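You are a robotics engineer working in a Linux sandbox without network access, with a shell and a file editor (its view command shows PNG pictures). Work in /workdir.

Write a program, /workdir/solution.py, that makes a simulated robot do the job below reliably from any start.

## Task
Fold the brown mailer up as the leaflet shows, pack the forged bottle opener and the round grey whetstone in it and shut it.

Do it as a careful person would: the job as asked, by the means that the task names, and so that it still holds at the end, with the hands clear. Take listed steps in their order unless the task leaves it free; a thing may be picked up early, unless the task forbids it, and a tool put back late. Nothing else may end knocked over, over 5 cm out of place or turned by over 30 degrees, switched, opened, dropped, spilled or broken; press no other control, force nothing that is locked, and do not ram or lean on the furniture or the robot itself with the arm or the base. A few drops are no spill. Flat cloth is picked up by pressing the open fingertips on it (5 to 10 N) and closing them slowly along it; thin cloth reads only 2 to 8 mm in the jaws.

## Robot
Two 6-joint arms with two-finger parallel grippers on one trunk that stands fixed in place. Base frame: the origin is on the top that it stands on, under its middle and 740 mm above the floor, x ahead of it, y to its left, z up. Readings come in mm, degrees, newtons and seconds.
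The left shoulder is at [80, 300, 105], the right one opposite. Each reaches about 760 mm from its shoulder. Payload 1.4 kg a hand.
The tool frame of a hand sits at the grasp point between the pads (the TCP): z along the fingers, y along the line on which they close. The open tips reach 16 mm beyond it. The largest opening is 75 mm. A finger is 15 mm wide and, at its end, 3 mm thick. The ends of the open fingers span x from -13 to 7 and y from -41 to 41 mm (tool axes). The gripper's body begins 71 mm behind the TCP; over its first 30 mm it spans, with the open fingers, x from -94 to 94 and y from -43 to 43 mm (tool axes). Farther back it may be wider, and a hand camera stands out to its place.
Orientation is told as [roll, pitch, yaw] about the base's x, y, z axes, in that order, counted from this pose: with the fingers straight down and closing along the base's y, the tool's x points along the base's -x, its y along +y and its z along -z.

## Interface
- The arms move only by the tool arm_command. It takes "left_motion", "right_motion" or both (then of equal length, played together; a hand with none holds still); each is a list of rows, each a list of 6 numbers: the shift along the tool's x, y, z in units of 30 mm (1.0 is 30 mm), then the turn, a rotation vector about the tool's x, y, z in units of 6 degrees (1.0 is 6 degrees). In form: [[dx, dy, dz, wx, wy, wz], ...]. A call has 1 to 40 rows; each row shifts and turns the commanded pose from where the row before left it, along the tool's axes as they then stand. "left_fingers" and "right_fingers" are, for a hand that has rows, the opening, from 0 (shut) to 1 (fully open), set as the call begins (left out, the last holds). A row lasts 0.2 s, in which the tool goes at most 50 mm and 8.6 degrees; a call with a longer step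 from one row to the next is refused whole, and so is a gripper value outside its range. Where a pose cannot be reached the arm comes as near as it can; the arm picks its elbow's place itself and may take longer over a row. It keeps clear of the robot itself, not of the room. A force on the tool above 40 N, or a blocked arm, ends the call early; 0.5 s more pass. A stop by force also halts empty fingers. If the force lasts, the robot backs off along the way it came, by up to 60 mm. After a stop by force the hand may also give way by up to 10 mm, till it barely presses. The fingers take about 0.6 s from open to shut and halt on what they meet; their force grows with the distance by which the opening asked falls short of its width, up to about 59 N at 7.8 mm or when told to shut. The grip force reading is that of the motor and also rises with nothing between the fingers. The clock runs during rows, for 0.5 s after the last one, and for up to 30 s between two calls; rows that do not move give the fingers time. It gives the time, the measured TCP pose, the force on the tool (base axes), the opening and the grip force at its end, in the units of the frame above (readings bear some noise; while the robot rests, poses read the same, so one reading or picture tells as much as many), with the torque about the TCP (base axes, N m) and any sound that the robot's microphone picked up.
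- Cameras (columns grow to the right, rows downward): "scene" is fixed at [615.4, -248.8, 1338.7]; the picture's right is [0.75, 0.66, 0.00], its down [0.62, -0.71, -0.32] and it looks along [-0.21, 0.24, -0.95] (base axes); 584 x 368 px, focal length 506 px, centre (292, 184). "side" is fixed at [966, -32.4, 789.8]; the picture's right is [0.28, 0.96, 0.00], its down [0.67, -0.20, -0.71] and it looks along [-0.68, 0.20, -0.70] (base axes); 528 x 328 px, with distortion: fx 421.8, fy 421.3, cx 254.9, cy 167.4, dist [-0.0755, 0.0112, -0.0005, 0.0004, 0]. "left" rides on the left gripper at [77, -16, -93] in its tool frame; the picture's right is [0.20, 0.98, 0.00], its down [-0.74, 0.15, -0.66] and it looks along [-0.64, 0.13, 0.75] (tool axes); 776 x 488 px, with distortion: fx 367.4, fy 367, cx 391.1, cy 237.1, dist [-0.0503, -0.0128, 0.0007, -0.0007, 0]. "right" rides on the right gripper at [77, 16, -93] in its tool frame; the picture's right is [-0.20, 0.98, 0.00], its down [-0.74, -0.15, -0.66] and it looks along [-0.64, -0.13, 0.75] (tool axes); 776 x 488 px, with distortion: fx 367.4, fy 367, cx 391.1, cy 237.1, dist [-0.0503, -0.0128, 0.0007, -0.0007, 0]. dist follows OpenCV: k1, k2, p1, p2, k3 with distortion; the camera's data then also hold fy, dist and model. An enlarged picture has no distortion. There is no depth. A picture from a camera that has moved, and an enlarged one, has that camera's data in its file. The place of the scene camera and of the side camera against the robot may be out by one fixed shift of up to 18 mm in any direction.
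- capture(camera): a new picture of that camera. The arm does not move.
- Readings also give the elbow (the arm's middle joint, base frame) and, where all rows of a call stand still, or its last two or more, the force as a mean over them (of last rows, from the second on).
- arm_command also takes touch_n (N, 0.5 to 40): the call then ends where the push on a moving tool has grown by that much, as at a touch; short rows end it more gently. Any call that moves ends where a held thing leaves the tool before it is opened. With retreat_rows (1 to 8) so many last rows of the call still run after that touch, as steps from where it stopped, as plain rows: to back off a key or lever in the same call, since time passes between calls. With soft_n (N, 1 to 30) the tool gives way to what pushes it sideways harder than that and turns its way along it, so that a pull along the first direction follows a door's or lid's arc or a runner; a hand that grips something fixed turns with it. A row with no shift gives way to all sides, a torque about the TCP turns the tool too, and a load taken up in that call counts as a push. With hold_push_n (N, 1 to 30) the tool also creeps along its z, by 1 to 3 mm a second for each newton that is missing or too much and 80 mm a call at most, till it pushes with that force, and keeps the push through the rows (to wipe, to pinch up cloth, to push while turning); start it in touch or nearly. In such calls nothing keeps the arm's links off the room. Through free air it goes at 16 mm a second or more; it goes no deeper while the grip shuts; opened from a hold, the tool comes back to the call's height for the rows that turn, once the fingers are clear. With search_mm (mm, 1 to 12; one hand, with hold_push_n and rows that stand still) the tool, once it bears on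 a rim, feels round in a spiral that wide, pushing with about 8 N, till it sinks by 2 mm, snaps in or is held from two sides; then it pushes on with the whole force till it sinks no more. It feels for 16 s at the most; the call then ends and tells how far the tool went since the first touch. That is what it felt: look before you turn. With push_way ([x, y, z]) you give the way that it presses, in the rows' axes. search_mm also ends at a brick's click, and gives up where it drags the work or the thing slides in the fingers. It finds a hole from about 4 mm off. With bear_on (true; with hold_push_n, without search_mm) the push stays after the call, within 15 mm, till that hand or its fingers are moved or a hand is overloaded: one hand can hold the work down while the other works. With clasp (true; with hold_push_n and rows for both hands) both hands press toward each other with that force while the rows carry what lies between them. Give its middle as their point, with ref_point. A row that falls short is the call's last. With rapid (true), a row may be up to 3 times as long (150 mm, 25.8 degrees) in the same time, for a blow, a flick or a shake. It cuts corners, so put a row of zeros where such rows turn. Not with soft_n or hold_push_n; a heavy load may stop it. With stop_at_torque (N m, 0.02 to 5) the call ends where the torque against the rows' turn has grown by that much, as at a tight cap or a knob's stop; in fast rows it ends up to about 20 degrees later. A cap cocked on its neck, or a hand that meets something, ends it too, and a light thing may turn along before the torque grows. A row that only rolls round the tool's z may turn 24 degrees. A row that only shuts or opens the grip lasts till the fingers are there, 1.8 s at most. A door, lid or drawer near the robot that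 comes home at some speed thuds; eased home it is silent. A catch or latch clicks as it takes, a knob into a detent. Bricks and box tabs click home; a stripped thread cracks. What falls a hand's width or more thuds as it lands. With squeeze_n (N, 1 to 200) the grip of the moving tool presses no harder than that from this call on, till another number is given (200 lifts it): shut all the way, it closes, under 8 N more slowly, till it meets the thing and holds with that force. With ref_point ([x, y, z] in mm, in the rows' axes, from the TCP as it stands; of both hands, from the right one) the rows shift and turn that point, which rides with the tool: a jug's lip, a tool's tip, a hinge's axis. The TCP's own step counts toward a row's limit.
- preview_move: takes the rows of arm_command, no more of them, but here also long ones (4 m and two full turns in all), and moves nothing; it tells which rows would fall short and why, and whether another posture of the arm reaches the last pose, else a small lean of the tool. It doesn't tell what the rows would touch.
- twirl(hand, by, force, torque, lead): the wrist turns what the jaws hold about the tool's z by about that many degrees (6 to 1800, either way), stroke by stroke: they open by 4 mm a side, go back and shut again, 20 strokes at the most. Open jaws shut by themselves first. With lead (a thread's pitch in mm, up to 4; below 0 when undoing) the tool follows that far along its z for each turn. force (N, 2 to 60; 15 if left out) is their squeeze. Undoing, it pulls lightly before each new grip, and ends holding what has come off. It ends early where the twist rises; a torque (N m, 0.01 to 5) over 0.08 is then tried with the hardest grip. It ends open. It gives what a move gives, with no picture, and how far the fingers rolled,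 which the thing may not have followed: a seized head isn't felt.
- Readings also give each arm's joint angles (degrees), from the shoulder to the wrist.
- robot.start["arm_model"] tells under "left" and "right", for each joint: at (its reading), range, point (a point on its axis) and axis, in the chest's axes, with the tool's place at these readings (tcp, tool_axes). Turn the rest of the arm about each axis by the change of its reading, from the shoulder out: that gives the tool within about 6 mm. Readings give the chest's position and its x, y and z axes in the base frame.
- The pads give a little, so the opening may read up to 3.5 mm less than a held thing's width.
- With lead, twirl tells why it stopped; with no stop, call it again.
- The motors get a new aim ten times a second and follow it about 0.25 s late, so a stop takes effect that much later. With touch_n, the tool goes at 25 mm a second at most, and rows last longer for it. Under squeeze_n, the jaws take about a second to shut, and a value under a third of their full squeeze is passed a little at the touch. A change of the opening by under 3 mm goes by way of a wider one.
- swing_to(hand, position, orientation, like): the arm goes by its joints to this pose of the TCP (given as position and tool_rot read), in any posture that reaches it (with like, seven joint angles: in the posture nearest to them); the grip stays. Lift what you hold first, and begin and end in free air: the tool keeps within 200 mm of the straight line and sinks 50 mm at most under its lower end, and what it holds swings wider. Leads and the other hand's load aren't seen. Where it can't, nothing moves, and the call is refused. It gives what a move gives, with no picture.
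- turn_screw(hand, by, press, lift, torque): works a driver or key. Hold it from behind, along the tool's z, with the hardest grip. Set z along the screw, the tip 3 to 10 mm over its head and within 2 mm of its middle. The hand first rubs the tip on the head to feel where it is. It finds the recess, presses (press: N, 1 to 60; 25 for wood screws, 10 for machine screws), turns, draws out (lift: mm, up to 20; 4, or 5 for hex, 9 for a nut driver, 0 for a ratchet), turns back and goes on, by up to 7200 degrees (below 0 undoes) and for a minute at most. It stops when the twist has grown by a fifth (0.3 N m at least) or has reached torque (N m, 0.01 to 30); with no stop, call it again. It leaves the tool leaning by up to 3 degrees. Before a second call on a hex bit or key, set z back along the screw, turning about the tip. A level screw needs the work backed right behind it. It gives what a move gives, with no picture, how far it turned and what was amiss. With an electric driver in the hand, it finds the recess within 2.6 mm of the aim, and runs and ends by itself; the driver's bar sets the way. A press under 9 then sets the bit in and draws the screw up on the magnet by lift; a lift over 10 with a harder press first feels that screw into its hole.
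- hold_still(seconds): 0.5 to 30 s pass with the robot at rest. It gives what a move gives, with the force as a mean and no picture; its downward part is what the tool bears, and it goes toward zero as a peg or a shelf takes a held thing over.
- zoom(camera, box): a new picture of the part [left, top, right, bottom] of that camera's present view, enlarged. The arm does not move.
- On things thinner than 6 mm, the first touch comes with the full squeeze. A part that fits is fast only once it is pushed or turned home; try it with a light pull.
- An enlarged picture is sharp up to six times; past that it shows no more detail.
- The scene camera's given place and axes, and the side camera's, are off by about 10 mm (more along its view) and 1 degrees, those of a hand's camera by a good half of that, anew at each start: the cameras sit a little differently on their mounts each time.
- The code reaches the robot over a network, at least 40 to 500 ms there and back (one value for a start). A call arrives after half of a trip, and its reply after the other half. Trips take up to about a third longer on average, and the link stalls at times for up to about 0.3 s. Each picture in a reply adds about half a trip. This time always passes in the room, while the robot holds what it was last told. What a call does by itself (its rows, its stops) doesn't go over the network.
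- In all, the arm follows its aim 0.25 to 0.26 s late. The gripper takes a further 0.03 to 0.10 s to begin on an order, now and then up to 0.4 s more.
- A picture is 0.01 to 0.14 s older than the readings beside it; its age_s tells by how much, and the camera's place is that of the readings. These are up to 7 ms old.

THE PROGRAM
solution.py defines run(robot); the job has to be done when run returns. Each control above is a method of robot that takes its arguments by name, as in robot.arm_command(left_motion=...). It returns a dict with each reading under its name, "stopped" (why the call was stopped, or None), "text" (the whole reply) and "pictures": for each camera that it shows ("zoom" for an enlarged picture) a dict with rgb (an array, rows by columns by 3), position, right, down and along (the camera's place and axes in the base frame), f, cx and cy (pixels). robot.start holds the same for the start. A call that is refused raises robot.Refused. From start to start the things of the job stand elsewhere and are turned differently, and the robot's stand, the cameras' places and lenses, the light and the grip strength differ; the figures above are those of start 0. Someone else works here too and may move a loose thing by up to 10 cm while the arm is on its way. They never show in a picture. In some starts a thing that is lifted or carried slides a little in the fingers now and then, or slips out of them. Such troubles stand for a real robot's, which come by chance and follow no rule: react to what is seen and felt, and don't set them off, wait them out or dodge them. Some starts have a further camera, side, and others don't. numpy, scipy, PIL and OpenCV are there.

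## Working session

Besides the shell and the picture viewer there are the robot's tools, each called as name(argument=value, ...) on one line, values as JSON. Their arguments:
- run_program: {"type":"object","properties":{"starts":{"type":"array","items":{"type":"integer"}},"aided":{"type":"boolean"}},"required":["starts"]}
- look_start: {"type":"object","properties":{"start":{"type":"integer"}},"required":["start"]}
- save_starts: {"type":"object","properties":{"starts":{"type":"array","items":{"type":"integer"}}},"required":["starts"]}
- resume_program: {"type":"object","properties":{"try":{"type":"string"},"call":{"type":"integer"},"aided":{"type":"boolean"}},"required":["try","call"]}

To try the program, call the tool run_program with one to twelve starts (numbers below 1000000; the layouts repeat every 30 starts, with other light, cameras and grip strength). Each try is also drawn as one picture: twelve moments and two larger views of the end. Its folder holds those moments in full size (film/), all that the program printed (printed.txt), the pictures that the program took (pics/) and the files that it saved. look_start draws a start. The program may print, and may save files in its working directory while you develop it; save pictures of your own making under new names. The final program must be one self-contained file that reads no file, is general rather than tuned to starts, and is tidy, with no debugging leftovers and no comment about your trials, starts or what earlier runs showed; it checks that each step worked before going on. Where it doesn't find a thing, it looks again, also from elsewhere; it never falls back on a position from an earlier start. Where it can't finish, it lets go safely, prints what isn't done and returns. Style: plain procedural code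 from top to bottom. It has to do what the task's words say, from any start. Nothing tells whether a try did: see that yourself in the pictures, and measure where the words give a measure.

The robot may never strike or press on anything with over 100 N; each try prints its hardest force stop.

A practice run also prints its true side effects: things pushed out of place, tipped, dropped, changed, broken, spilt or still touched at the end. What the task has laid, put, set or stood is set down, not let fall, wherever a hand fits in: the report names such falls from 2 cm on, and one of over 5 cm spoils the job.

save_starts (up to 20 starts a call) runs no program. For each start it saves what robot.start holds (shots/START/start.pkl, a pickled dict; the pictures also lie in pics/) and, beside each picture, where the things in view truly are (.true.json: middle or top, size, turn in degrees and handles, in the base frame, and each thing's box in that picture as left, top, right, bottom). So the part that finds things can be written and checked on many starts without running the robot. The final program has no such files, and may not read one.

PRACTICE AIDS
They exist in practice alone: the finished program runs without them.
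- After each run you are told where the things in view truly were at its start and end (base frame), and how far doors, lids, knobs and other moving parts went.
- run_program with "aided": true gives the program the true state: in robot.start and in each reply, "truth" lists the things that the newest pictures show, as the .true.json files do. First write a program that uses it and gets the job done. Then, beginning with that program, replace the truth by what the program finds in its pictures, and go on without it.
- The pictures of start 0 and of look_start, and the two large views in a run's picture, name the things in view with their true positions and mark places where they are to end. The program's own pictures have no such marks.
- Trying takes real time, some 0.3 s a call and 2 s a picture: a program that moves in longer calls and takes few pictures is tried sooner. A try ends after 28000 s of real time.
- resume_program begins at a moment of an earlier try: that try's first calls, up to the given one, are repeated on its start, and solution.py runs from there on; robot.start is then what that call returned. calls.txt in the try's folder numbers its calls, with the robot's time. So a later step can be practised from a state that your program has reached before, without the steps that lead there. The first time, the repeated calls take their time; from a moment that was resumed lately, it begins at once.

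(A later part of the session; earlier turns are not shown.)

```bash
cd /workdir; cat dev/pack.py dev/find.py
```

```text
def beside(s):
    """Where the hand on side s sees the whole open mailer."""
    return pose([185 * s, -15, 150], posed(s, 38, -8, 55))


def steady(s):
    """The hand on side s presses two fingertips on its side wall."""
    hold(s, [94 * s, -24, 65], posed(s, 54, 0, 0), 14, up=45, opening=32)


def crease_tuck(s):
    """Pinches the tuck and bends it forward, then sweeps it on toward the lid with a fingertip."""
    hand = HAND[s]

    def held(folds, away=0.0):
        place, panel = on_panel("tuck", folds, 45 * s, 233, -CARD / 2)
        axes = pointing(panel @ [-s, -1, 0], panel @ [s, -1, 0])
        return pose(place - away * axes[:, 2], axes)

    def behind(angle, off=3.0, push=0.0):
        *lean, lid = [np.interp(angle, (40, 70, 100, 130, 165), values) for values in ((35, 35, 38, 38, 34), (0, -5, -18, -25, -32), (20, 20, 15, 15, 15), (3, 16, 10, 0, -4))]
        place, panel = on_panel("tuck", {"lid": lid, "tuck": angle}, 35 * s, 254, off)
        return pose(place, posed(s, *lean), push=push * panel[:, 2])

    move(hand, [pose([170 * s, -10, 170], posed(s, 45, -15, 20)), pose([125 * s, 5, 215], posed(s, 48, -15, 10))], 34, step=25, turn=8)
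    doubt(2, 1)
    look(hand, {"back": 3, "lid": 3, "tuck": 3}); say("over", hand)
    move(hand, [held({}, 62), held({})], step=12); say("astride", hand); shot("astride", (500, -200, 300), (0, 0, 120))
    grip(hand, 0, 25)
    state["folds"]["back"] = 91
    move(hand, [held({"lid": 6, "tuck": a}) for a in range(0, 81, 16)], turn=5, rest=12); say("bent", hand); shot("bent", (500, -200, 300), (0, 0, 120))
    move(hand, [held({"lid": 3, "tuck": a}) for a in (60, 42)])
    grip(hand, 24)
    move(hand, [held({"lid": 3, "tuck": 42}, 65)], step=15)
    state["folds"].update(tuck=42, lid=0, back=88)
    move(hand, [behind(40, 45)], 0); 
    look(hand, {"back": 3, "lid": 4, "tuck": 8}); say("above", hand); shot("above", (500, -200, 300), (0, 0, 120))
    state["folds"]["back"] = 91
    move(hand, [behind(40, 14)] + [behind(a, 3, 1.2) for a in range(40, 101, 15)], step=10); say("100", hand); shot("100", (500, -200, 300), (0, 0, 120))
    for a in (115, 130):
        move(hand, [behind(a, 3, 2.5)], step=8); say("swept %d" % a, hand)
    call("hold_still", seconds=5); say("dwelt", hand); shot("dwelt", (500, -200, 300), (0, 0, 120))
    move(hand, [behind(a, 4) for a in (115, 100, 80)] + [behind(60, 10), pose([125 * s, -10, 205], posed(s, 45, -10, 20))], step=14)
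    state["folds"].update(tuck=68, back=88)
    look(hand, {"back": 3, "lid": 4, "tuck": 10}); say("tuck", hand)


def crease_wings():
    """Each hand pinches a wing of the lid. In turn, one holds the lid while the other bends its wing past square."""
    def held(s, angle, away=0.0, up=3.0):
        name = "wing" + TAG[s]
        place, panel = on_panel(name, {name: angle}, 120 * s, 173, -CARD / 2)
        axes = pointing(panel @ [-0.65 * s, -1, 0], panel @ X * s)
        return pose(place - away * axes[:, 2] + up * UP, axes)

    both({HAND[s]: [pose([190 * s, -5, 150], posed(s, 32, -8, 50))] for s in HAND}, step=25, turn=8, fingers=dict.fromkeys(SIDE, 40))
    doubt(3, 1.5)
    for s in HAND:
        look(HAND[s], {"back": 3, "lid": 4, "wing" + TAG[s]: 4})
    rest = {s: fold("wing" + TAG[s]) for s in HAND}
    both({HAND[s]: [held(s, rest[s], 55), held(s, rest[s], up=0)] for s in HAND}, step=14); say("astride", *SIDE); shot("astride", (500, -200, 300), (0, 0, 120))
    both(dict.fromkeys(SIDE, []), fingers=dict.fromkeys(SIDE, 0), rest=2, squeeze_n=30); say("gripped", *SIDE)
    both({HAND[s]: [held(s, rest[s])] for s in HAND})
    for s in HAND:
        move(HAND[s], [held(s, a) for a in np.linspace(rest[s], 104, 8)], turn=6, rest=15); say("bent", *SIDE); shot("bent", (500, -200, 300), (0, 0, 120))
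        move(HAND[s], [held(s, a) for a in (90, 70, 50, 40)])
    both({HAND[s]: [held(s, 50)] for s in HAND}, fingers=dict.fromkeys(SIDE, 26), rest=2, squeeze_n=200)
    both({HAND[s]: [held(s, 50, 50), pose([180 * s, -15, 150], posed(s, 38, -8, 55))] for s in HAND}, step=18)
    state["folds"].update({"wing+": 58, "wing-": 58})
    doubt(3, 1.5)
    for s in HAND:
        look(HAND[s], {"back": 3, "lid": 4, "wing" + TAG[s]: 8})
    say("wings")


def fold_wing(s):
    """Sweeps a creased wing nearly flat onto the lid, so that it stays square to it."""
    hand, name = HAND[s], "wing" + TAG[s]
    stance = [(55, 2, 48, 125, 6), (52, -16, 38, 125, 5), (45, -38, 18, 125, -1), (42, -48, 10, 125, -4), (42, -55, 5, 125, -6)]

    def behind(angle, off=3.0, push=0.0, shift=(0, 0, 0)):
        *lean, at, lid = [np.interp(angle, (40, 80, 120, 145, 165), values) for values in zip(*stance)]
        place, panel = on_panel(name, {name: angle, "lid": lid}, s * at, 170, off)
        return pose(place + np.array(shift) * [s, 1, 1], posed(s, *lean), push=push * panel[:, 2])

    move(hand, [beside(s)], 0, step=25, turn=8)
    doubt(2, 1)
    look(hand, {"back": 2, "lid": 4, name: 4}); say("beside", hand)
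    first = fold(name) - 10
    move(hand, [behind(first, 12, 0, (30, 0, 8)), behind(first, 12)], step=15); say("behind", hand)
    for a in (first, 65, 80, 100, 120, 135, 150, 162):
        move(hand, [behind(a, 3, 1 + a / 160)], step=10); say("swept %d" % a, hand)
    call("hold_still", seconds=8); say("dwelt", hand)
    move(hand, [behind(a, 4) for a in (150, 125, 100)] + [behind(80, 10), behind(75, 14, 0, (30, -5, 0))], step=14)
    move(hand, [beside(s)], step=25, turn=8)
    state["folds"][name] = 95
    look(hand, {"lid": 6, "wing+": 8, "wing-": 8}); say("wing", hand)


def astride(s, lid, tuck, on_lid, on_tuck, force=0.0, up=0.0):
    """The hand on side s with a fingertip on the lid and one on the tuck, that far from their crease; and its opening."""
    folds = {"lid": lid, "tuck": tuck}
    rear, front = on_panel("lid", folds, 0, 213.3 - on_lid)[0], on_panel("tuck", folds, 0, 213.3 + on_tuck)[0]
    lean = np.clip(np.degrees(np.arctan2(*(rear - front)[:0:-1])), -8, 20)
    axes, opening = spin(X, lean) @ posed(s, 28, 0, 0), np.linalg.norm(rear - front)
    return pose(front + up * UP, axes, TIP - Y * np.sign(axes[1, 1]) * opening / 2, -force * UP), opening


import os
P = dict(a=32, L=50, l0=-6, l1=20, w=30, f=1.5) | eval(os.environ.get("P", "{}"))
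def shut_lid(s):
    """Presses the lid down by its crease, pinches the tuck in behind the front wall and pushes the lid home."""
    hand, watcher = HAND[s], HAND[-s]

    def watch(tag):
        say(tag, hand)

    both({hand: [pose([90 * s, 10, 205], posed(s, 36, -5, 0))], watcher: [beside(-s)]}, step=25, turn=8, fingers={hand: 22})
    doubt(3, 1.5)
    look(watcher, {"back": 3, "lid": 4, "tuck": 6})
    look(hand, {"back": 3, "lid": 4, "tuck": 6}); say("over", hand)
    lid, tuck = fold("lid"), fold("tuck")
    move(hand, [astride(s, lid, tuck, 12, 14, 0, up)[0] for up in (25, 6)], step=12); shot("astride", (500, -200, 300), (0, 0, 100))
    for angle in np.linspace(lid, P["L"], 6):
        state["folds"]["back"] = 90
        move(hand, [astride(s, angle, tuck + 8, 12, 14, 2.5)[0]], step=6); watch("lid %d" % angle)

    def backing(force=0.0, off=0.0):
        return pose([5 * s, 59 + off, 42], posed(-s, 50, 8, 12), push=-force * Y)

    def behind(angle, lean, opening, force=2.2, up=0.0, pinch=0.0):
        axes = spin(X, lean) @ posed(s, 30, 0, 0)
        return pose(on_panel("lid", {"lid": angle}, 0, 213.3 - P["a"])[0] + up * UP, axes, TIP + Y * np.sign(axes[1, 1]) * opening / 2, pinch * Y - force * UP)

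    move(watcher, [pose([-190 * s, 70, 110], posed(-s, 45, 0, 25)), pose([-90 * s, 85, 60], backing()[1]), backing(0, 14)], 0, step=25, turn=8)
    look(watcher, {"lid": 4})
    move(watcher, [backing()], step=5); say("backed", watcher)
    move(hand, [behind(P["L"], P["l0"], 72, up=8)], 72, rest=1)
    move(hand, [behind(P["L"], P["l0"], 72)], step=5); watch("wide"); shot("wide", (500, -200, 300), (0, 0, 100))
    for t in (0.3, 0.5, 0.7, 0.85, 1):
        opening, lean = 72 + t * (P["w"] - 72), P["l0"] + t * (P["l1"] - P["l0"])
        both({hand: [behind(P["L"], lean, opening, pinch=P["f"] * t)], watcher: [backing(P["f"] * t)]}, fingers={hand: opening}, rest=1, squeeze_n=15); watch("pinch")
    shot("pinch", (500, -200, 300), (0, 0, 100))
    for angle in (58, 65, 72):
        move(hand, [behind(angle, np.interp(angle, (P["L"], 72), (P["l1"], 20)), opening, pinch=P["f"])], step=5); watch("lid %d" % angle)
    shot("in", (500, -200, 300), (0, 0, 100))
    both({hand: [behind(72, 20, 70, 3)], watcher: [backing(0, 3)]}, fingers={hand: 70}, rest=2, squeeze_n=200); watch("opened")
    move(watcher, [backing(0, 14), pose([-90 * s, 85, 60], backing()[1]), pose([-190 * s, 70, 110], posed(-s, 45, 0, 25)), beside(-s)], step=25, turn=8)
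    for angle, force in ((78, 3), (84, 3), (90, 3), (90, 6)):
        move(hand, [behind(angle, 20, 70, force)], step=5); watch("lid %d %d" % (angle, force))
    shot("shut", (500, -200, 300), (0, 0, 100))
    call("hold_still", seconds=10)
    mark("shut")
    withdraw(s, [10 * s, 0, 60], pose([120 * s, -10, 150], posed(s, 30, -8, 30)), end=False)
    state["folds"].update(lid=88, tuck=90)
    look(watcher, {"lid": 10}); say("free", hand)
    call("hold_still", seconds=20)
    look(watcher, {"lid": 10}); say("free", hand)


CARD_TINT = np.array([0.12, 0.17])


def robot_mask(pic, skip=None):
    """Where the robot stands in a picture."""
    limbs = [([10, 0, 0], [10, 0, 50], 55), ([10, 0, 0], [10, 0, 1000], 25)]
    for hand, s in SIDE.items():
        place, axes = forward(hand, joints_now(hand))
        foot, elbow, wrist = np.array([60, 300 * s, 0]), state["reply"][hand + "_elbow"], place - axes @ TOOL
        limbs += [(foot - [0, 70, 0], foot + [0, 70, 0], 45), (foot, foot + 130 * UP, 55), (foot + 105 * UP, elbow, 45)]
        if hand != skip:
            limbs += [(elbow, wrist, 55), (wrist, place - 80 * axes[:, 2], 75), (wrist, place, 45), (wrist, place + axes @ [87, 0, -105], 25)]
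    mask = np.zeros(pic["rgb"].shape[:2], np.uint8)
    for a, b, radius in limbs:
        for (u, v), depth in zip(*project(pic, np.linspace(a, b, 24))):
            if depth > 100 and max(abs(u), abs(v)) < 3000:
                cv2.circle(mask, (int(u), int(v)), int(pic["f"] * radius / depth), 1, -1)
    return mask


def settled(pic, camera):
    """A fixed camera's picture, with the camera where the hands have found it to be."""
    return {**pic, "position": pic["position"] + state["shift"][camera]}


def picture(camera):
    """A new picture with its camera in the base frame, and with a mask of the robot."""
    if camera not in SIDE:
        pic = call("capture", camera=camera)["pictures"][camera]
        return settled({**pic, "mask": robot_mask(pic)}, camera)
    pic = tool_view(camera)
    place, axes = forward(camera, joints_now(camera) + offsets(camera))
    pic = {**moved(pic, axes, place, np.zeros(3)), "mask": finger_mask(pic, width(camera))}
    pic["mask"] |= robot_mask(pic, camera)
    return pic


def from_above(pic, centre, half, cell, height):
    """A picture laid out on a level plane round a place: its tints, and where they are valid."""
    steps = np.arange(-int(half / cell), int(half / cell) + 1) * cell
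    x, y = np.meshgrid(centre[0] + steps, centre[1] + steps)
    points = np.stack([x, y, np.full(x.shape, height)], -1)
    uv, depth = project(pic, points)
    rows, columns = pic["mask"].shape
    valid = (depth > 30) & (uv[..., 0] > 1) & (uv[..., 0] < columns - 2) & (uv[..., 1] > 1) & (uv[..., 1] < rows - 2)
    valid &= np.linalg.norm(points - pic["position"], axis=-1) < 4 * pic["position"][2]
    uv = np.clip(uv, -10, 2000)
    return sample(tint(cv2.GaussianBlur(pic["rgb"], (0, 0), 0.7)), uv), valid & (sample(pic["mask"], uv) == 0)


def best_match(evidence, shape, centre, cell, yaws):
    """The place, turn and score at which a stencil fits a map of evidence best."""
    middle, best = (len(shape) - 1) / 2, (-np.inf, None)
    for yaw in yaws:
        stencil = cv2.warpAffine(shape, cv2.getRotationMatrix2D((middle, middle), -float(yaw), 1), shape.shape)
        scores = cv2.matchTemplate(evidence.astype(np.float32), stencil, cv2.TM_CCORR)
        _, score, _, at = cv2.minMaxLoc(scores)
        if score > best[0]:
            best = score, np.r_[centre[:2] + (np.array(at) - (len(scores) - 1) / 2) * cell, yaw]
    return best[1], best[0] / np.abs(shape).sum()


def find_blank(pic, centre, reach, yaws):
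    """The flat mailer's place and turn near a place, from its colour against the table, and how well it fits."""
    cell, half = 5.0, 300
    steps = np.arange(-half, half + 1, cell)
    grid = np.stack(np.meshgrid(steps, steps), -1)
    card = np.any([inside(name, grid, 1.0) for name in NAMES], 0).astype(np.uint8)
    shape = card * np.where(cv2.erode(card, np.ones((13, 13))), 0.3, 1.0) - (cv2.dilate(card, np.ones((13, 13))) - card)
    colour, valid = from_above(pic, centre, half + reach, cell, CARD)
    if valid.sum() < 300:
        return None, 0.0
    bright = valid & (colour[..., 0] > np.percentile(colour[valid, 0], 85) - 0.45)
    counts = np.histogram2d(*colour[bright, 1:].T, bins=100, range=[[-0.3, 0.7]] * 2)[0]
    counts, (da, db) = cv2.GaussianBlur(counts, (0, 0), 2), np.round(CARD_TINT * 100).astype(int)
    pairs = counts[:-da, :-db] * counts[da:, db:]
    brown = np.array(np.unravel_index(pairs.argmax(), pairs.shape)) / 100 - 0.295 + CARD_TINT
    like = np.clip(3 - np.linalg.norm(colour[..., 1:] - brown, axis=-1) / 0.036, -1, 1)
    like[colour[..., 0] < np.median(colour[bright, 0]) - 0.8] = -0.3
    return best_match(like * valid, shape.astype(np.float32), np.array(centre, float), cell, yaws)


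# The two things to pack.
OPENER, STONE = "bottle opener", "whetstone"


def ground_of(colour, valid):
    """Each cell's brightness and warmth against the table's, and which cells show table or card."""
    warmth = colour[..., 1] + colour[..., 2]
    bright = valid & (colour[..., 0] > np.percentile(colour[valid, 0], 80) - 0.4) & (colour[..., 1] > -0.1)
    counts = cv2.GaussianBlur(np.histogram(warmth[bright], 150, (-0.5, 1))[0].astype(np.float32)[None], (0, 0), 2)[0]
    peak = np.argmax((counts > 0.4 * counts.max()) & (counts >= np.roll(counts, -1)))
    warmth = warmth - (peak / 100 - 0.495)
    light = colour[..., 0] - np.median(colour[bright & (np.abs(warmth) < 0.05), 0])
    return light, warmth


def find_thing(name, pic, centre, reach, cell, level=0.0):
    """A thing's place and turn near a place, and how well it fits: the opener is dark, the stone bluer than the table."""
    half = 85
    colour, valid = from_above(pic, centre, half + reach, cell, level + (8.5 if name == OPENER else 13))
    if valid.sum() * cell ** 2 < 8000:
        return None, 0.0
    light, warmth = ground_of(colour, valid)
    x, y = np.meshgrid(*[np.arange(-int(half / cell), int(half / cell) + 1) * cell] * 2)
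    if name == OPENER:
        away = np.minimum(np.maximum(np.abs(x + 19) - 47, np.abs(y) - 8), np.abs(np.hypot(x - 45, y) - 17.5) - 3.5)
        evidence, gap, yaws = np.clip((-0.5 - light) / 0.2, -1, 1), 4, range(0, 360, 5)
        evidence[(evidence < 0) & ((warmth < -0.07) | (colour[..., 1] < -0.1))] = 0
    else:
        away, gap, yaws = np.hypot(x, y) - 26, 2, [0]
        evidence = np.clip((-0.06 - warmth) / 0.03, -1, 1) * (light > (-0.7 if reach < 200 else -0.2))
    within, around = away < 0, (away > gap) & (away < gap + 12)
    shape = (within / within.sum() - around / around.sum()).astype(np.float32)
    return best_match(evidence * valid, shape, np.array(centre, float), cell, yaws)


def find_leaflet(pic):
    """The middle of the leaflet's lower edge, its turn, and how well it fits: rows of drawings on pale paper that leans back."""
    cell, reach, pad, centre, marks = 10.0, 80, 28, np.array([200.0, 0]), []
    drawings, margins = [(x, -1.3) for x in (-150, -120, -15, 15, 120, 150)], [(x, 2) for x in (-200, -68, 68, 200)]
    rows = [(-22, [(x, -1.5) for x in range(-180, 181, 60)])] + [(up, drawings + margins) for up in (42, 133, 218)]
    for up, row in rows + [(up, [(x, 0.5) for x in range(-180, 181, 60)]) for up in (8, 90, 176)]:
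        colour, valid = from_above(pic, centre, (reach + pad) * cell, cell, max(up, 0) * 0.89)
        light, warmth = ground_of(colour, valid)
        paper = np.clip((light - 3 * warmth - 0.2) / 0.15, -1, 1) * valid
        marks += [(paper * weight, np.array([x, up * (0.45 if up > 0 else 1), 0])) for x, weight in row]
    best = None, 0.0
    for yaw in range(0, 360, 4):
        shifts = [pad + np.round(spin(UP, yaw)[:2] @ point / cell).astype(int) for _, point in marks]
        scores = sum(paper[j:j + 2 * reach + 1, i:i + 2 * reach + 1] for (paper, _), (i, j) in zip(marks, shifts))
        j, i = np.unravel_index(scores.argmax(), scores.shape)
        best = max(best, (np.r_[centre + (np.array([i, j]) - reach) * cell, yaw], scores.max() / 70), key=lambda match: match[1])
    return best
```

```bash
cd /workdir; cat dev/model.py dev/fit.py; cat dev/ov.sh dev/rng.sh; ls runs/061_start24
```

```text
from itertools import chain, product

import numpy as np
import cv2
from scipy.optimize import least_squares
from scipy.spatial import cKDTree
from scipy.spatial.transform import Rotation


def spin(axis, degrees):
    """Rotation matrix about an axis."""
    axis = np.asarray(axis, float)
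    return Rotation.from_rotvec(axis / np.linalg.norm(axis) * np.radians(degrees)).as_matrix()


def unit(v):
    v = np.asarray(v, float)
    return v / np.linalg.norm(v)


def mirrored(half):
    """A whole outline from its half on the +x side."""
    return half + [(-x, y) for x, y in reversed(half)]


# The mailer's cut, lying flat: x along the box, y toward the lid. A panel has a
# parent, a point on its crease, the way it lies from that crease, and an outline.
CARD = 3.0
PANELS = {
    "base": (None, (0, 0), (0, 1), mirrored([(98.3, -52.5), (98.3, 52.5)])),
    "front": ("base", (0, -52.5), (0, -1), mirrored([(95.2, -111.1), (95.2, -52.5)])),
    "back": ("base", (0, 52.5), (0, 1), mirrored([(95.2, 52.5), (95.2, 111.4)])),
    "lid": ("back", (0, 111.4), (0, 1), mirrored([(87.6, 111.4), (87.6, 213.3)])),
    "tuck": ("lid", (0, 213.3), (0, 1), mirrored(
        [(82.4, 213.3), (82.4, 245), (80.4, 254), (74.5, 261.5), (61.5, 265.5)])),
}
EAR = [(95.2, 55.5), (139.7, 55.8), (142.9, 58.9), (142.9, 93.2), (118.2, 107.5), (95.2, 109)]
for tag, sx in (("+", 1), ("-", -1)):
    for name, parent, crease, outline in (
            ("front ear", "front", 95.2, [(x, -y) for x, y in reversed(EAR)]),
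            ("back ear", "back", 95.2, EAR),
            ("outer", "base", 98.3, [(98.3, -53.4), (157.4, -53.5), (157.4, 53.5), (98.3, 53.4)]),
            ("top", "outer" + tag, 157.4, [(157.4, -49.6), (164.1, -49.3), (164.1, 49.3), (157.4, 49.6)]),
            ("inner", "top" + tag, 164.1, [(164.1, -49.3), (220.5, -46.5), (220.5, 46.5), (164.1, 49.3)]),
            ("wing", "lid", 87.6, [(87.6, 114), (96.5, 115.3), (111.4, 124.2), (124.8, 138.6),
                                   (136.6, 157.1), (136.7, 188.3), (87.6, 206.1)])):
        PANELS[name + tag] = (parent, (sx * crease, 0), (sx, 0), [(sx * x, y) for x, y in outline][::sx])
NAMES = list(PANELS)
SLOTS = [[(sx * 89.2, sy * 16.5), (sx * 94, sy * 16.5), (sx * 94, sy * 38.5), (sx * 89.2, sy * 38.5)][::-sx * sy]
         for sx in (1, -1) for sy in (1, -1)]
NOTCH = [(-10.8 * np.cos(a), -111.1 + 10.8 * np.sin(a)) for a in np.linspace(0.1, np.pi - 0.1, 6)]


def panel_frames(folds):
    """Each panel's turn and shift from the flat cut, for fold angles in degrees."""
    turns, shifts = np.tile(np.eye(3), (len(NAMES), 1, 1)), np.zeros((len(NAMES), 3))
    for i, name in enumerate(NAMES[1:], 1):
        parent, (px, py), (dx, dy), _ = PANELS[name]
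        j, a = NAMES.index(parent), np.radians(folds.get(name, 0.0))
        k = np.array([[0, 0, -dx], [0, 0, -dy], [dx, dy, 0.0]])
        turn = np.eye(3) + np.sin(a) * k + (1 - np.cos(a)) * k @ k
        pivot = np.array([px, py, CARD / 2])
        turns[i], shifts[i] = turns[j] @ turn, shifts[j] + turns[j] @ (pivot - turn @ pivot)
    return turns, shifts


def inside(name, xy, margin=0.0):
    """Which flat points lie within a panel's outline."""
    a = np.array(PANELS[name][3], float)
    e = np.roll(a, -1, 0) - a
    n = np.stack([e[:, 1], -e[:, 0]], 1) / np.linalg.norm(e, axis=1)[:, None]
    return np.all(xy @ n.T - np.sum(a * n, 1) < margin, axis=-1)


def edge_samples(step):
    """Points along cut edges and creases: panel, place, outward normal, panel beyond a crease or -1."""
    rows = []
    loops = [(i, PANELS[name][3] + PANELS[name][3][:1]) for i, name in enumerate(NAMES)]
    loops += [(0, slot + slot[:1]) for slot in SLOTS] + [(1, NOTCH)]
    for i, loop in loops:
        joined = [j for j, other in enumerate(NAMES) if PANELS[other][0] == NAMES[i] or PANELS[NAMES[i]][0] == other]
        for a, b in zip(np.array(loop[:-1], float), np.array(loop[1:], float)):
            length = np.linalg.norm(b - a)
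            normal = np.array([b[1] - a[1], a[0] - b[0]]) / length
            count = int(round(length / step))
            for t in (np.arange(count) + 0.5) / max(count, 1):
                p = a + t * (b - a)
                beyond = [j for j in joined if inside(NAMES[j], p + 0.7 * normal)]
                if NAMES[i] != "front" or loop is NOTCH or p[1] > -110 or abs(p[0]) > 12:
                    rows.append((i, *p, *normal, beyond[0] if beyond else -1))
    rows = np.array(rows)
    return rows[:, 0].astype(int), rows[:, 1:3], rows[:, 3:5], rows[:, 5].astype(int)


def project(pic, points):
    """Pixels of points, and their depths."""
    d = (np.asarray(points, float) - pic["position"]) @ np.stack([pic["right"], pic["down"], pic["along"]], 1)
    z = np.maximum(d[..., 2], 1e-3)
    x, y = d[..., 0] / z, d[..., 1] / z
    if "dist" in pic:
        k1, k2, p1, p2, k3 = pic["dist"]
        r2 = np.minimum(x * x + y * y, 2.2)
        k = 1 + r2 * (k1 + r2 * (k2 + r2 * k3))
        x, y = x * k + 2 * p1 * x * y + p2 * (r2 + 2 * x * x), y * k + p1 * (r2 + 2 * y * y) + 2 * p2 * x * y
    return np.stack([pic["cx"] + pic["f"] * x, pic["cy"] + pic.get("fy", pic["f"]) * y], -1), d[..., 2]


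def rays(pic, pixels):
    """Directions in which pixels look."""
    k = np.array([[pic["f"], 0, pic["cx"]], [0, pic.get("fy", pic["f"]), pic["cy"]], [0, 0, 1]], float)
    xy = cv2.undistortPoints(np.asarray(pixels, float).reshape(-1, 1, 2), k, np.asarray(pic.get("dist", np.zeros(5)), float))[:, 0]
    return xy[:, :1] * pic["right"] + xy[:, 1:] * pic["down"] + pic["along"]


def moved(pic, turn, shift, about):
    """The picture with its camera turned about a point and shifted."""
    out = dict(pic)
    out["position"] = about + turn @ (pic["position"] - about) + shift
    for key in ("right", "down", "along"):
        out[key] = turn @ pic[key]
    return out


def sample(image, uv):
    """Values of an image at pixels of any shape."""
    flat = uv.reshape(-1, uv.shape[-2], 2).astype(np.float32)
    out = cv2.remap(image, flat[..., 0], flat[..., 1], cv2.INTER_LINEAR, borderMode=cv2.BORDER_REPLICATE)
    return out.reshape(uv.shape[:-1] + image.shape[2:])


def tint(rgb):
    """Log brightness and two log colour ratios."""
    g = np.log(rgb.astype(np.float32) + 6)
    return np.stack([g.mean(-1), g[..., 0] - g[..., 1], g[..., 1] - g[..., 2]], -1)


EDGES = edge_samples(4.0)


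def hidden(eye, points, own, turns, shifts):
    """Which points (box frame) lie behind some panel other than their own."""
    out = np.zeros(len(points), bool)
    for i, name in enumerate(NAMES):
        e, p = (eye - shifts[i]) @ turns[i], (points - shifts[i]) @ turns[i]
        for level in (0.4, CARD - 0.4):
            t = (level - e[2]) / np.where(np.abs(p[:, 2] - e[2]) < 1e-6, 1e-6, p[:, 2] - e[2])
            hit = e[:2] + t[:, None] * (p[:, :2] - e[:2])
            out |= (own != i) & (t > 0) & (t < 1) & inside(name, hit, 0.3) & (np.abs(p[:, 2] - level) > 2)
    return out


def outlines(eye, folds):
    """The edges that show from a place: panel, point and outward normal in the flat cut, and kind
    (0 a rim, 1 a flat crease, 2 a bent one)."""
    panel, xy, normal, beyond = EDGES
    turns, shifts = panel_frames(folds)
    eyes = np.einsum("nji,nj->ni", turns, eye - shifts)
    inner = eyes[:, 2] > CARD / 2
    bend = np.array([folds.get(name, 0.0) for name in NAMES])[np.maximum(panel, beyond)] * (beyond >= 0)
    mitre = CARD / 2 * np.tan(np.radians(np.minimum(bend, 100)) / 2) * np.where(inner[panel], -1, 1)
    near = np.c_[xy + normal * mitre[:, None], CARD * inner[panel]]
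    alike = inner[panel] == inner[beyond]
    kind = np.where((beyond >= 0) & alike, 1 + (np.abs(bend) > 20), 0)
    keep = (beyond < 0) | alike | ~inner[panel]
    sight = eyes[panel] - near
    thick = (beyond < 0) & (np.sum(sight[:, :2] * normal, 1) > 0.3 * np.linalg.norm(sight, axis=1))
    far = near * [1, 1, -1] + [0, 0, CARD]
    panel, flat, normal, kind = (np.concatenate([a[keep], b[thick]]) for a, b in ((panel, panel), (near, far), (normal, normal), (kind, kind)))
    shown = ~hidden(eye, np.einsum("nij,nj->ni", turns[panel], flat) + shifts[panel], panel, turns, shifts)
    return panel[shown], flat[shown], normal[shown], kind[shown]


def fit_edges(pic, colour, block, folds, keys, about, spread, x, reaches):
    """Draws the model onto the nearest edges; x holds the camera's turn and shift and the changes of the named folds."""
    height, width = colour.shape[:2]

    def guess(x):
        turn = Rotation.from_rotvec(np.radians(x[:3])).as_matrix()
        return moved(pic, turn, x[3:6], about), {**folds, **{k: folds.get(k, 0) + d for k, d in zip(keys, x[6:])}}

    def place(x, flat, index):
        cam, f = guess(x)
        turns, shifts = panel_frames(f)
        return project(cam, np.einsum("nij,nj->ni", turns[index], flat) + shifts[index])

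    brown = None
    for reach in reaches:
        cam, f = guess(x)
        panel, flat, normal, kind = outlines(cam["position"], f)
        uv, depth = place(x, flat, panel)
        along = place(x, flat + np.c_[-normal[:, 1], normal[:, 0], 0 * depth], panel)[0] - uv
        inward = place(x, flat - np.c_[normal, 0 * depth], panel)[0] - uv
        across = np.stack([along[:, 1], -along[:, 0]], 1) / (np.linalg.norm(along, axis=1)[:, None] + 1e-9)
        across *= -np.sign(np.sum(across * inward, 1))[:, None]
        scale = -np.sum(across * inward, 1)
        ok = (depth > 30) & (uv[:, 0] > 3) & (uv[:, 0] < width - 4) & (uv[:, 1] > 3) & (uv[:, 1] < height - 4)
        ok &= (scale > 0.05 * pic["f"] / np.maximum(depth, 1)) & (sample(block, np.clip(uv, -9, 2000)[None])[0] == 0)
        if ok.sum() < 12:
            return None
        index, flat, uv, across, scale, kind = panel[ok], flat[ok], uv[ok], across[ok], scale[ok], kind[ok, None]
        steps = np.arange(-reach - 8, reach + 8.1, 1.0)
        line = sample(colour, uv[:, None] + across[:, None] * steps[None, :, None])
        if brown is None or reach < 20:
            within = sample(colour, (uv - across * np.minimum(8 * scale, 25)[:, None])[None])[0]
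            warm = within[within[:, 1] > 0.02]
            if len(warm) < 8:
                return None
            warm = warm[warm[:, 1] + warm[:, 2] >= np.percentile(warm[:, 1] + warm[:, 2], 40)]
            brown = np.median(warm, 0)
        like = np.clip(1.3 - np.hypot((line[..., 1] - brown[1]) / 0.16, (line[..., 2] - brown[2]) / 0.22), 0, 1)
        like *= np.clip((line[..., 0] - brown[0] + 1.3) / 0.4, 0, 1)
        n = 2 * reach + 1

        def mean(a, lo, hi):
            return np.mean([a[:, 8 + k:8 + k + n] for k in range(lo, hi + 1)], 0)

        wide = 7 if reach > 15 else 3
        card_in, card_out = mean(like, -wide, -1), mean(like, 1, wide)
        jump = mean(line, 1, 1) - mean(line, -1, -1)
        sharp = np.sqrt(jump[..., 0] ** 2 + 2 * jump[..., 1] ** 2 + 2 * jump[..., 2] ** 2)
        valley = np.minimum(mean(line[..., 0], -8, -5), mean(line[..., 0], 5, 8)) - mean(line[..., 0], -1, 1)
        rim = np.clip(card_in - card_out, 0, 1) if reach > 15 else np.minimum(sharp * 4, 1 + sharp / 4) * card_in
        crease = np.where(kind == 2, np.minimum(sharp * 6, 1 + sharp / 4), np.clip(valley * 12, 0, 2)) * card_in * card_out
        score, offsets = np.where(kind == 0, rim, crease), steps[8:8 + n]
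        best = np.argmax(score * np.exp(-0.5 * (offsets / reach) ** 2), 1)
        rows = np.arange(len(best))
        a, b, c = (score[rows, np.clip(best + k, 0, n - 1)] for k in (-1, 0, 1))
        found = offsets[best] + np.clip(0.5 * (a - c) / np.minimum(a - 2 * b + c, -1e-6), -0.5, 0.5)
        weight = np.clip((b - 0.2) / 0.5, 0, 1) * (best > 0) * (best < n - 1) * np.where(kind[:, 0] == 0, 1.0, 0.25)
        target = uv + across * found[:, None]
        for tight in (0.6, 0.35, 0.25):
            now = place(x, flat, index)[0]
            miss = np.sum((target - now) * across, 1)
            slope = np.stack([np.sum((place(x + 0.05 * e, flat, index)[0] - now) * across, 1) / 0.05 for e in np.eye(len(x))], 1)
            noise = max(tight * reach, 1.0)
            w = weight / (1 + (miss / noise) ** 2) ** 2 / (2.5 * noise) ** 2
            info = slope.T @ (slope * w[:, None]) + np.diag(1 / spread ** 2)
            x = x + np.linalg.solve(info, slope.T @ (w * miss) - x / spread ** 2)
    cam, f = guess(x)
    good = (np.abs(miss) < 1.5) & (weight > 0.1)
    return {"camera": cam, "folds": f, "change": x, "cover": np.linalg.inv(info), "sd": np.sqrt(np.diag(np.linalg.inv(info))), "good": int(good.sum()),
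            "merit": good.sum() - 0.3 * (~good).sum() - 2 * np.sum((x / spread) ** 2), "share": good.mean(), "seen": np.bincount(index, minlength=len(NAMES)),
            "hits": np.bincount(index[good], minlength=len(NAMES)), "marks": (now, good)}


def fit_view(pic, folds, loose, turn_sd, shift_sd, about, reaches, block):
    """Fits a camera (given in the box's frame) and the loose folds {name: spread} to a picture, from several first guesses."""
    colour = tint(cv2.GaussianBlur(pic["rgb"], (0, 0), 0.8))
    spread = np.concatenate([np.broadcast_to(turn_sd, 3), np.broadcast_to(shift_sd, 3), list(loose.values())])
    fits, steps = [], np.diag(spread)

    def attempt(x, reaches):
        fit = fit_edges(pic, colour, block, folds, list(loose), about, spread, x, reaches)
        fits.extend([fit] if fit else [])
        return max(fits, key=lambda fit: fit["merit"], default=None)

    best = attempt(0 * spread, reaches)
    if best is None or best["share"] < 0.8:
        for step in (steps[3], -steps[3], steps[4], -steps[4]):
            best = attempt(step, reaches)
    if best is not None and best["share"] < 0.8:
        for step in np.r_[steps[6:], -steps[6:]]:
            best = attempt(best["change"] + step, (12, 6, 4, 3))
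    return best
#!/bin/bash
# overview of a run
for d in /workdir/runs/$1*; do echo "== $(basename $d) $(grep -E "^MARK s[0-9]" $d/log.txt | awk '{printf "%s:%s ",$2,$3}')"; grep -E "REMARK|FAILED|Stuck:|Slipped:|Error|RETRY|not done" $d/log.txt | sed -E 's/np.float64//; s/ \| box.*//; s/ hand out of reach, approached as far as the arm can//; s/<run_path>.//; s/look ([lr])[a-z]+ ([0-9]+) FAILED/\1\2F/' | cut -c1-130 | tr '\n' ';' | sed 's/  */ /g' | cut -c1-700; echo; done
#!/bin/bash
# rng.sh RUNDIR FROM TO [WIDTH] [names of folds to drop]
awk -v a=$2 -v b=$3 '{ if (match($0,/#[0-9]+/)) n=substr($0,RSTART+1,RLENGTH-1)+0; else if ($1=="look") n=$3+0; else if ($1=="REMARK") n=$2+0; if (n>=a && n<=b) print }' /workdir/runs/$1/log.txt | grep -vE "^MARK|stops so far: [0-9], the hardest at [0-9]+ N'\]|^    [a-zA-Z ]|^Traceback" | sed -E "s/ chg \[[^]]*\]//; s/ dq \[[^]]*\]//; s/ ~[a-z]+[-+]?=[-0-9]+//g; s/ (${5:-zz})[-+]?=[-0-9]+//g; s/ [a-z]+[-+]?=-?[0-2]( |$)/ /g; s/ [a-z]+[-+]?=-?[0-2]( |$)/ /g; s/ t[0-9]+ / /; s/np.float..//g; s/ 2.0 0//; s/ +/ /g; s/\[ /[/g; s/ box / /; s/good //" | cut -c1-${4:-130}
calls.txt
film
film.png
fit_005.jpg
fit_010.jpg
fit_031.jpg
fit_037.jpg
fit_039.jpg
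fit_040.jpg
fit_046.jpg
fit_048.jpg
fit_049.jpg
fit_055.jpg
fit_057.jpg
fit_058.jpg
fit_064.jpg
fit_066.jpg
fit_067.jpg
fit_073.jpg
fit_075.jpg
fit_076.jpg
fit_082.jpg
fit_085.jpg
fit_087.jpg
fit_097.jpg
fit_099.jpg
fit_106.jpg
fit_109.jpg
fit_112.jpg
fit_122.jpg
fit_134.jpg
fit_139.jpg
fit_144.jpg
fit_148.jpg
fit_151.jpg
fit_154.jpg
fit_156.jpg
fit_159.jpg
fit_163.jpg
fit_166.jpg
fit_169.jpg
fit_171.jpg
fit_174.jpg
fit_178.jpg
fit_184.jpg
fit_197.jpg
fit_199.jpg
fit_218.jpg
fit_220.jpg
fit_226.jpg
fit_239.jpg
fit_257.jpg
fit_259.jpg
fit_291.jpg
fit_418.jpg
log.pkl
log.txt
pics
printed.txt
solution.py
```

```bash
cd /workdir; dev/rng.sh 061_start24 268 330 230 'outer|top|inner|fe|be' | head -70
```

```text
DONE centre_tray #268 | [227 15 -92]
 grasp bottle opener ('left', 8, 0, 25, 0)
 near [458. 402. 195.] 0.6517299 [470. 400. -166.3]
 grasp bottle opener ('left', 8, 0, 25, 0)
 near [462. 410. 190.] 0.7673221 [458. 402. 195.]
lifted #289 L [-396 211 18] w16 off [-2 -14 -9] | [227 15 -92] front=88 back=84
gate #290 L [-239 39 85] w16 off [-9 -9 -3] | [227 15 -92]
 look left 291 242 0.66 [227.3 13.9 -90.5] back=83(3) front=84(1)
 tray [[1.4 4.4 215.7 37.8 15.4 71.5 10. 0. ]
 [3.1 1.7 211.7 39.8 12. 71.5 15. 0. ]]
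over #293 L [-33 -17 55] w16 off [-9 -5 -5] | [239 -115 -67]
 REMARK 294 ['stops so far: 2, the hardest at 40 N', 'stopped in row 7 (left hand): the force on the tool passed its limit at 40 N (the readings are from after the stop); the commanded pose is now the measured one']
down #295 L [-34 -14 10] w16 off [-10 -2 -5] | [209 -151 -60] 54.0 83 front=88
 grasp whetstone ('left', 0, (177.35745470593528), 25, 0)
 near [580. 292. 0.] 0.8725239 [580. 276. 0.]
lifted #308 L [-281 348 18] w54 off [0 -6 -9] | [208 -155 -59] 54.0 83 front=88 back=84
gate #309 L [-232 47 85] w54 off [-2 -1 -3] | [208 -155 -59] 54.0 83 front=88 back=84
 look left 310 FAILED
 tray [[-4.8 4.5 237. -14.2 6.1 -180.5 30. 0. ]
 [-3.2 4.1 241.9 -22.2 6.1 -180.5 30. 8. ]]
over #312 L [24 8 48] w54 off [-4 -2 -3] | [215 -175 -56] 54.0 83 front=88
down #313 L [27 8 11] w54 off [-1 -2 5] | [215 -178 -55] 54.0 83 front=88
DONE pack_things #318 | [216 -161 -57] 54.0 83 front=88 back=83
 look right 320 FAILED
 look left 321 FAILED
astride #322 L [-122 66 122] w40 off [-2 -1 1] R [121 66 122] w40 off [1 -1 1] | [223 -167 -55] 54.0 84 front=88 back=84
gripped #323 L [-118 67 120] w10 off [2 0 -1] R [120 68 118] w15 off [0 1 -3] | [223 -167 -55] 54.0 84 front=88 back=84
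bent #325 L [-119 67 123] w0 off [1 0 -2] R [79 35 126] w0 off [-1 0 -2] | [223 -167 -55] 54.0 84 front=88 back=84
bent #327 L [-79 34 126] w0 off [1 -1 -2] R [111 47 124] w0 off [-1 1 -3] | [223 -167 -55] 54.0 84 front=88 back=84
```

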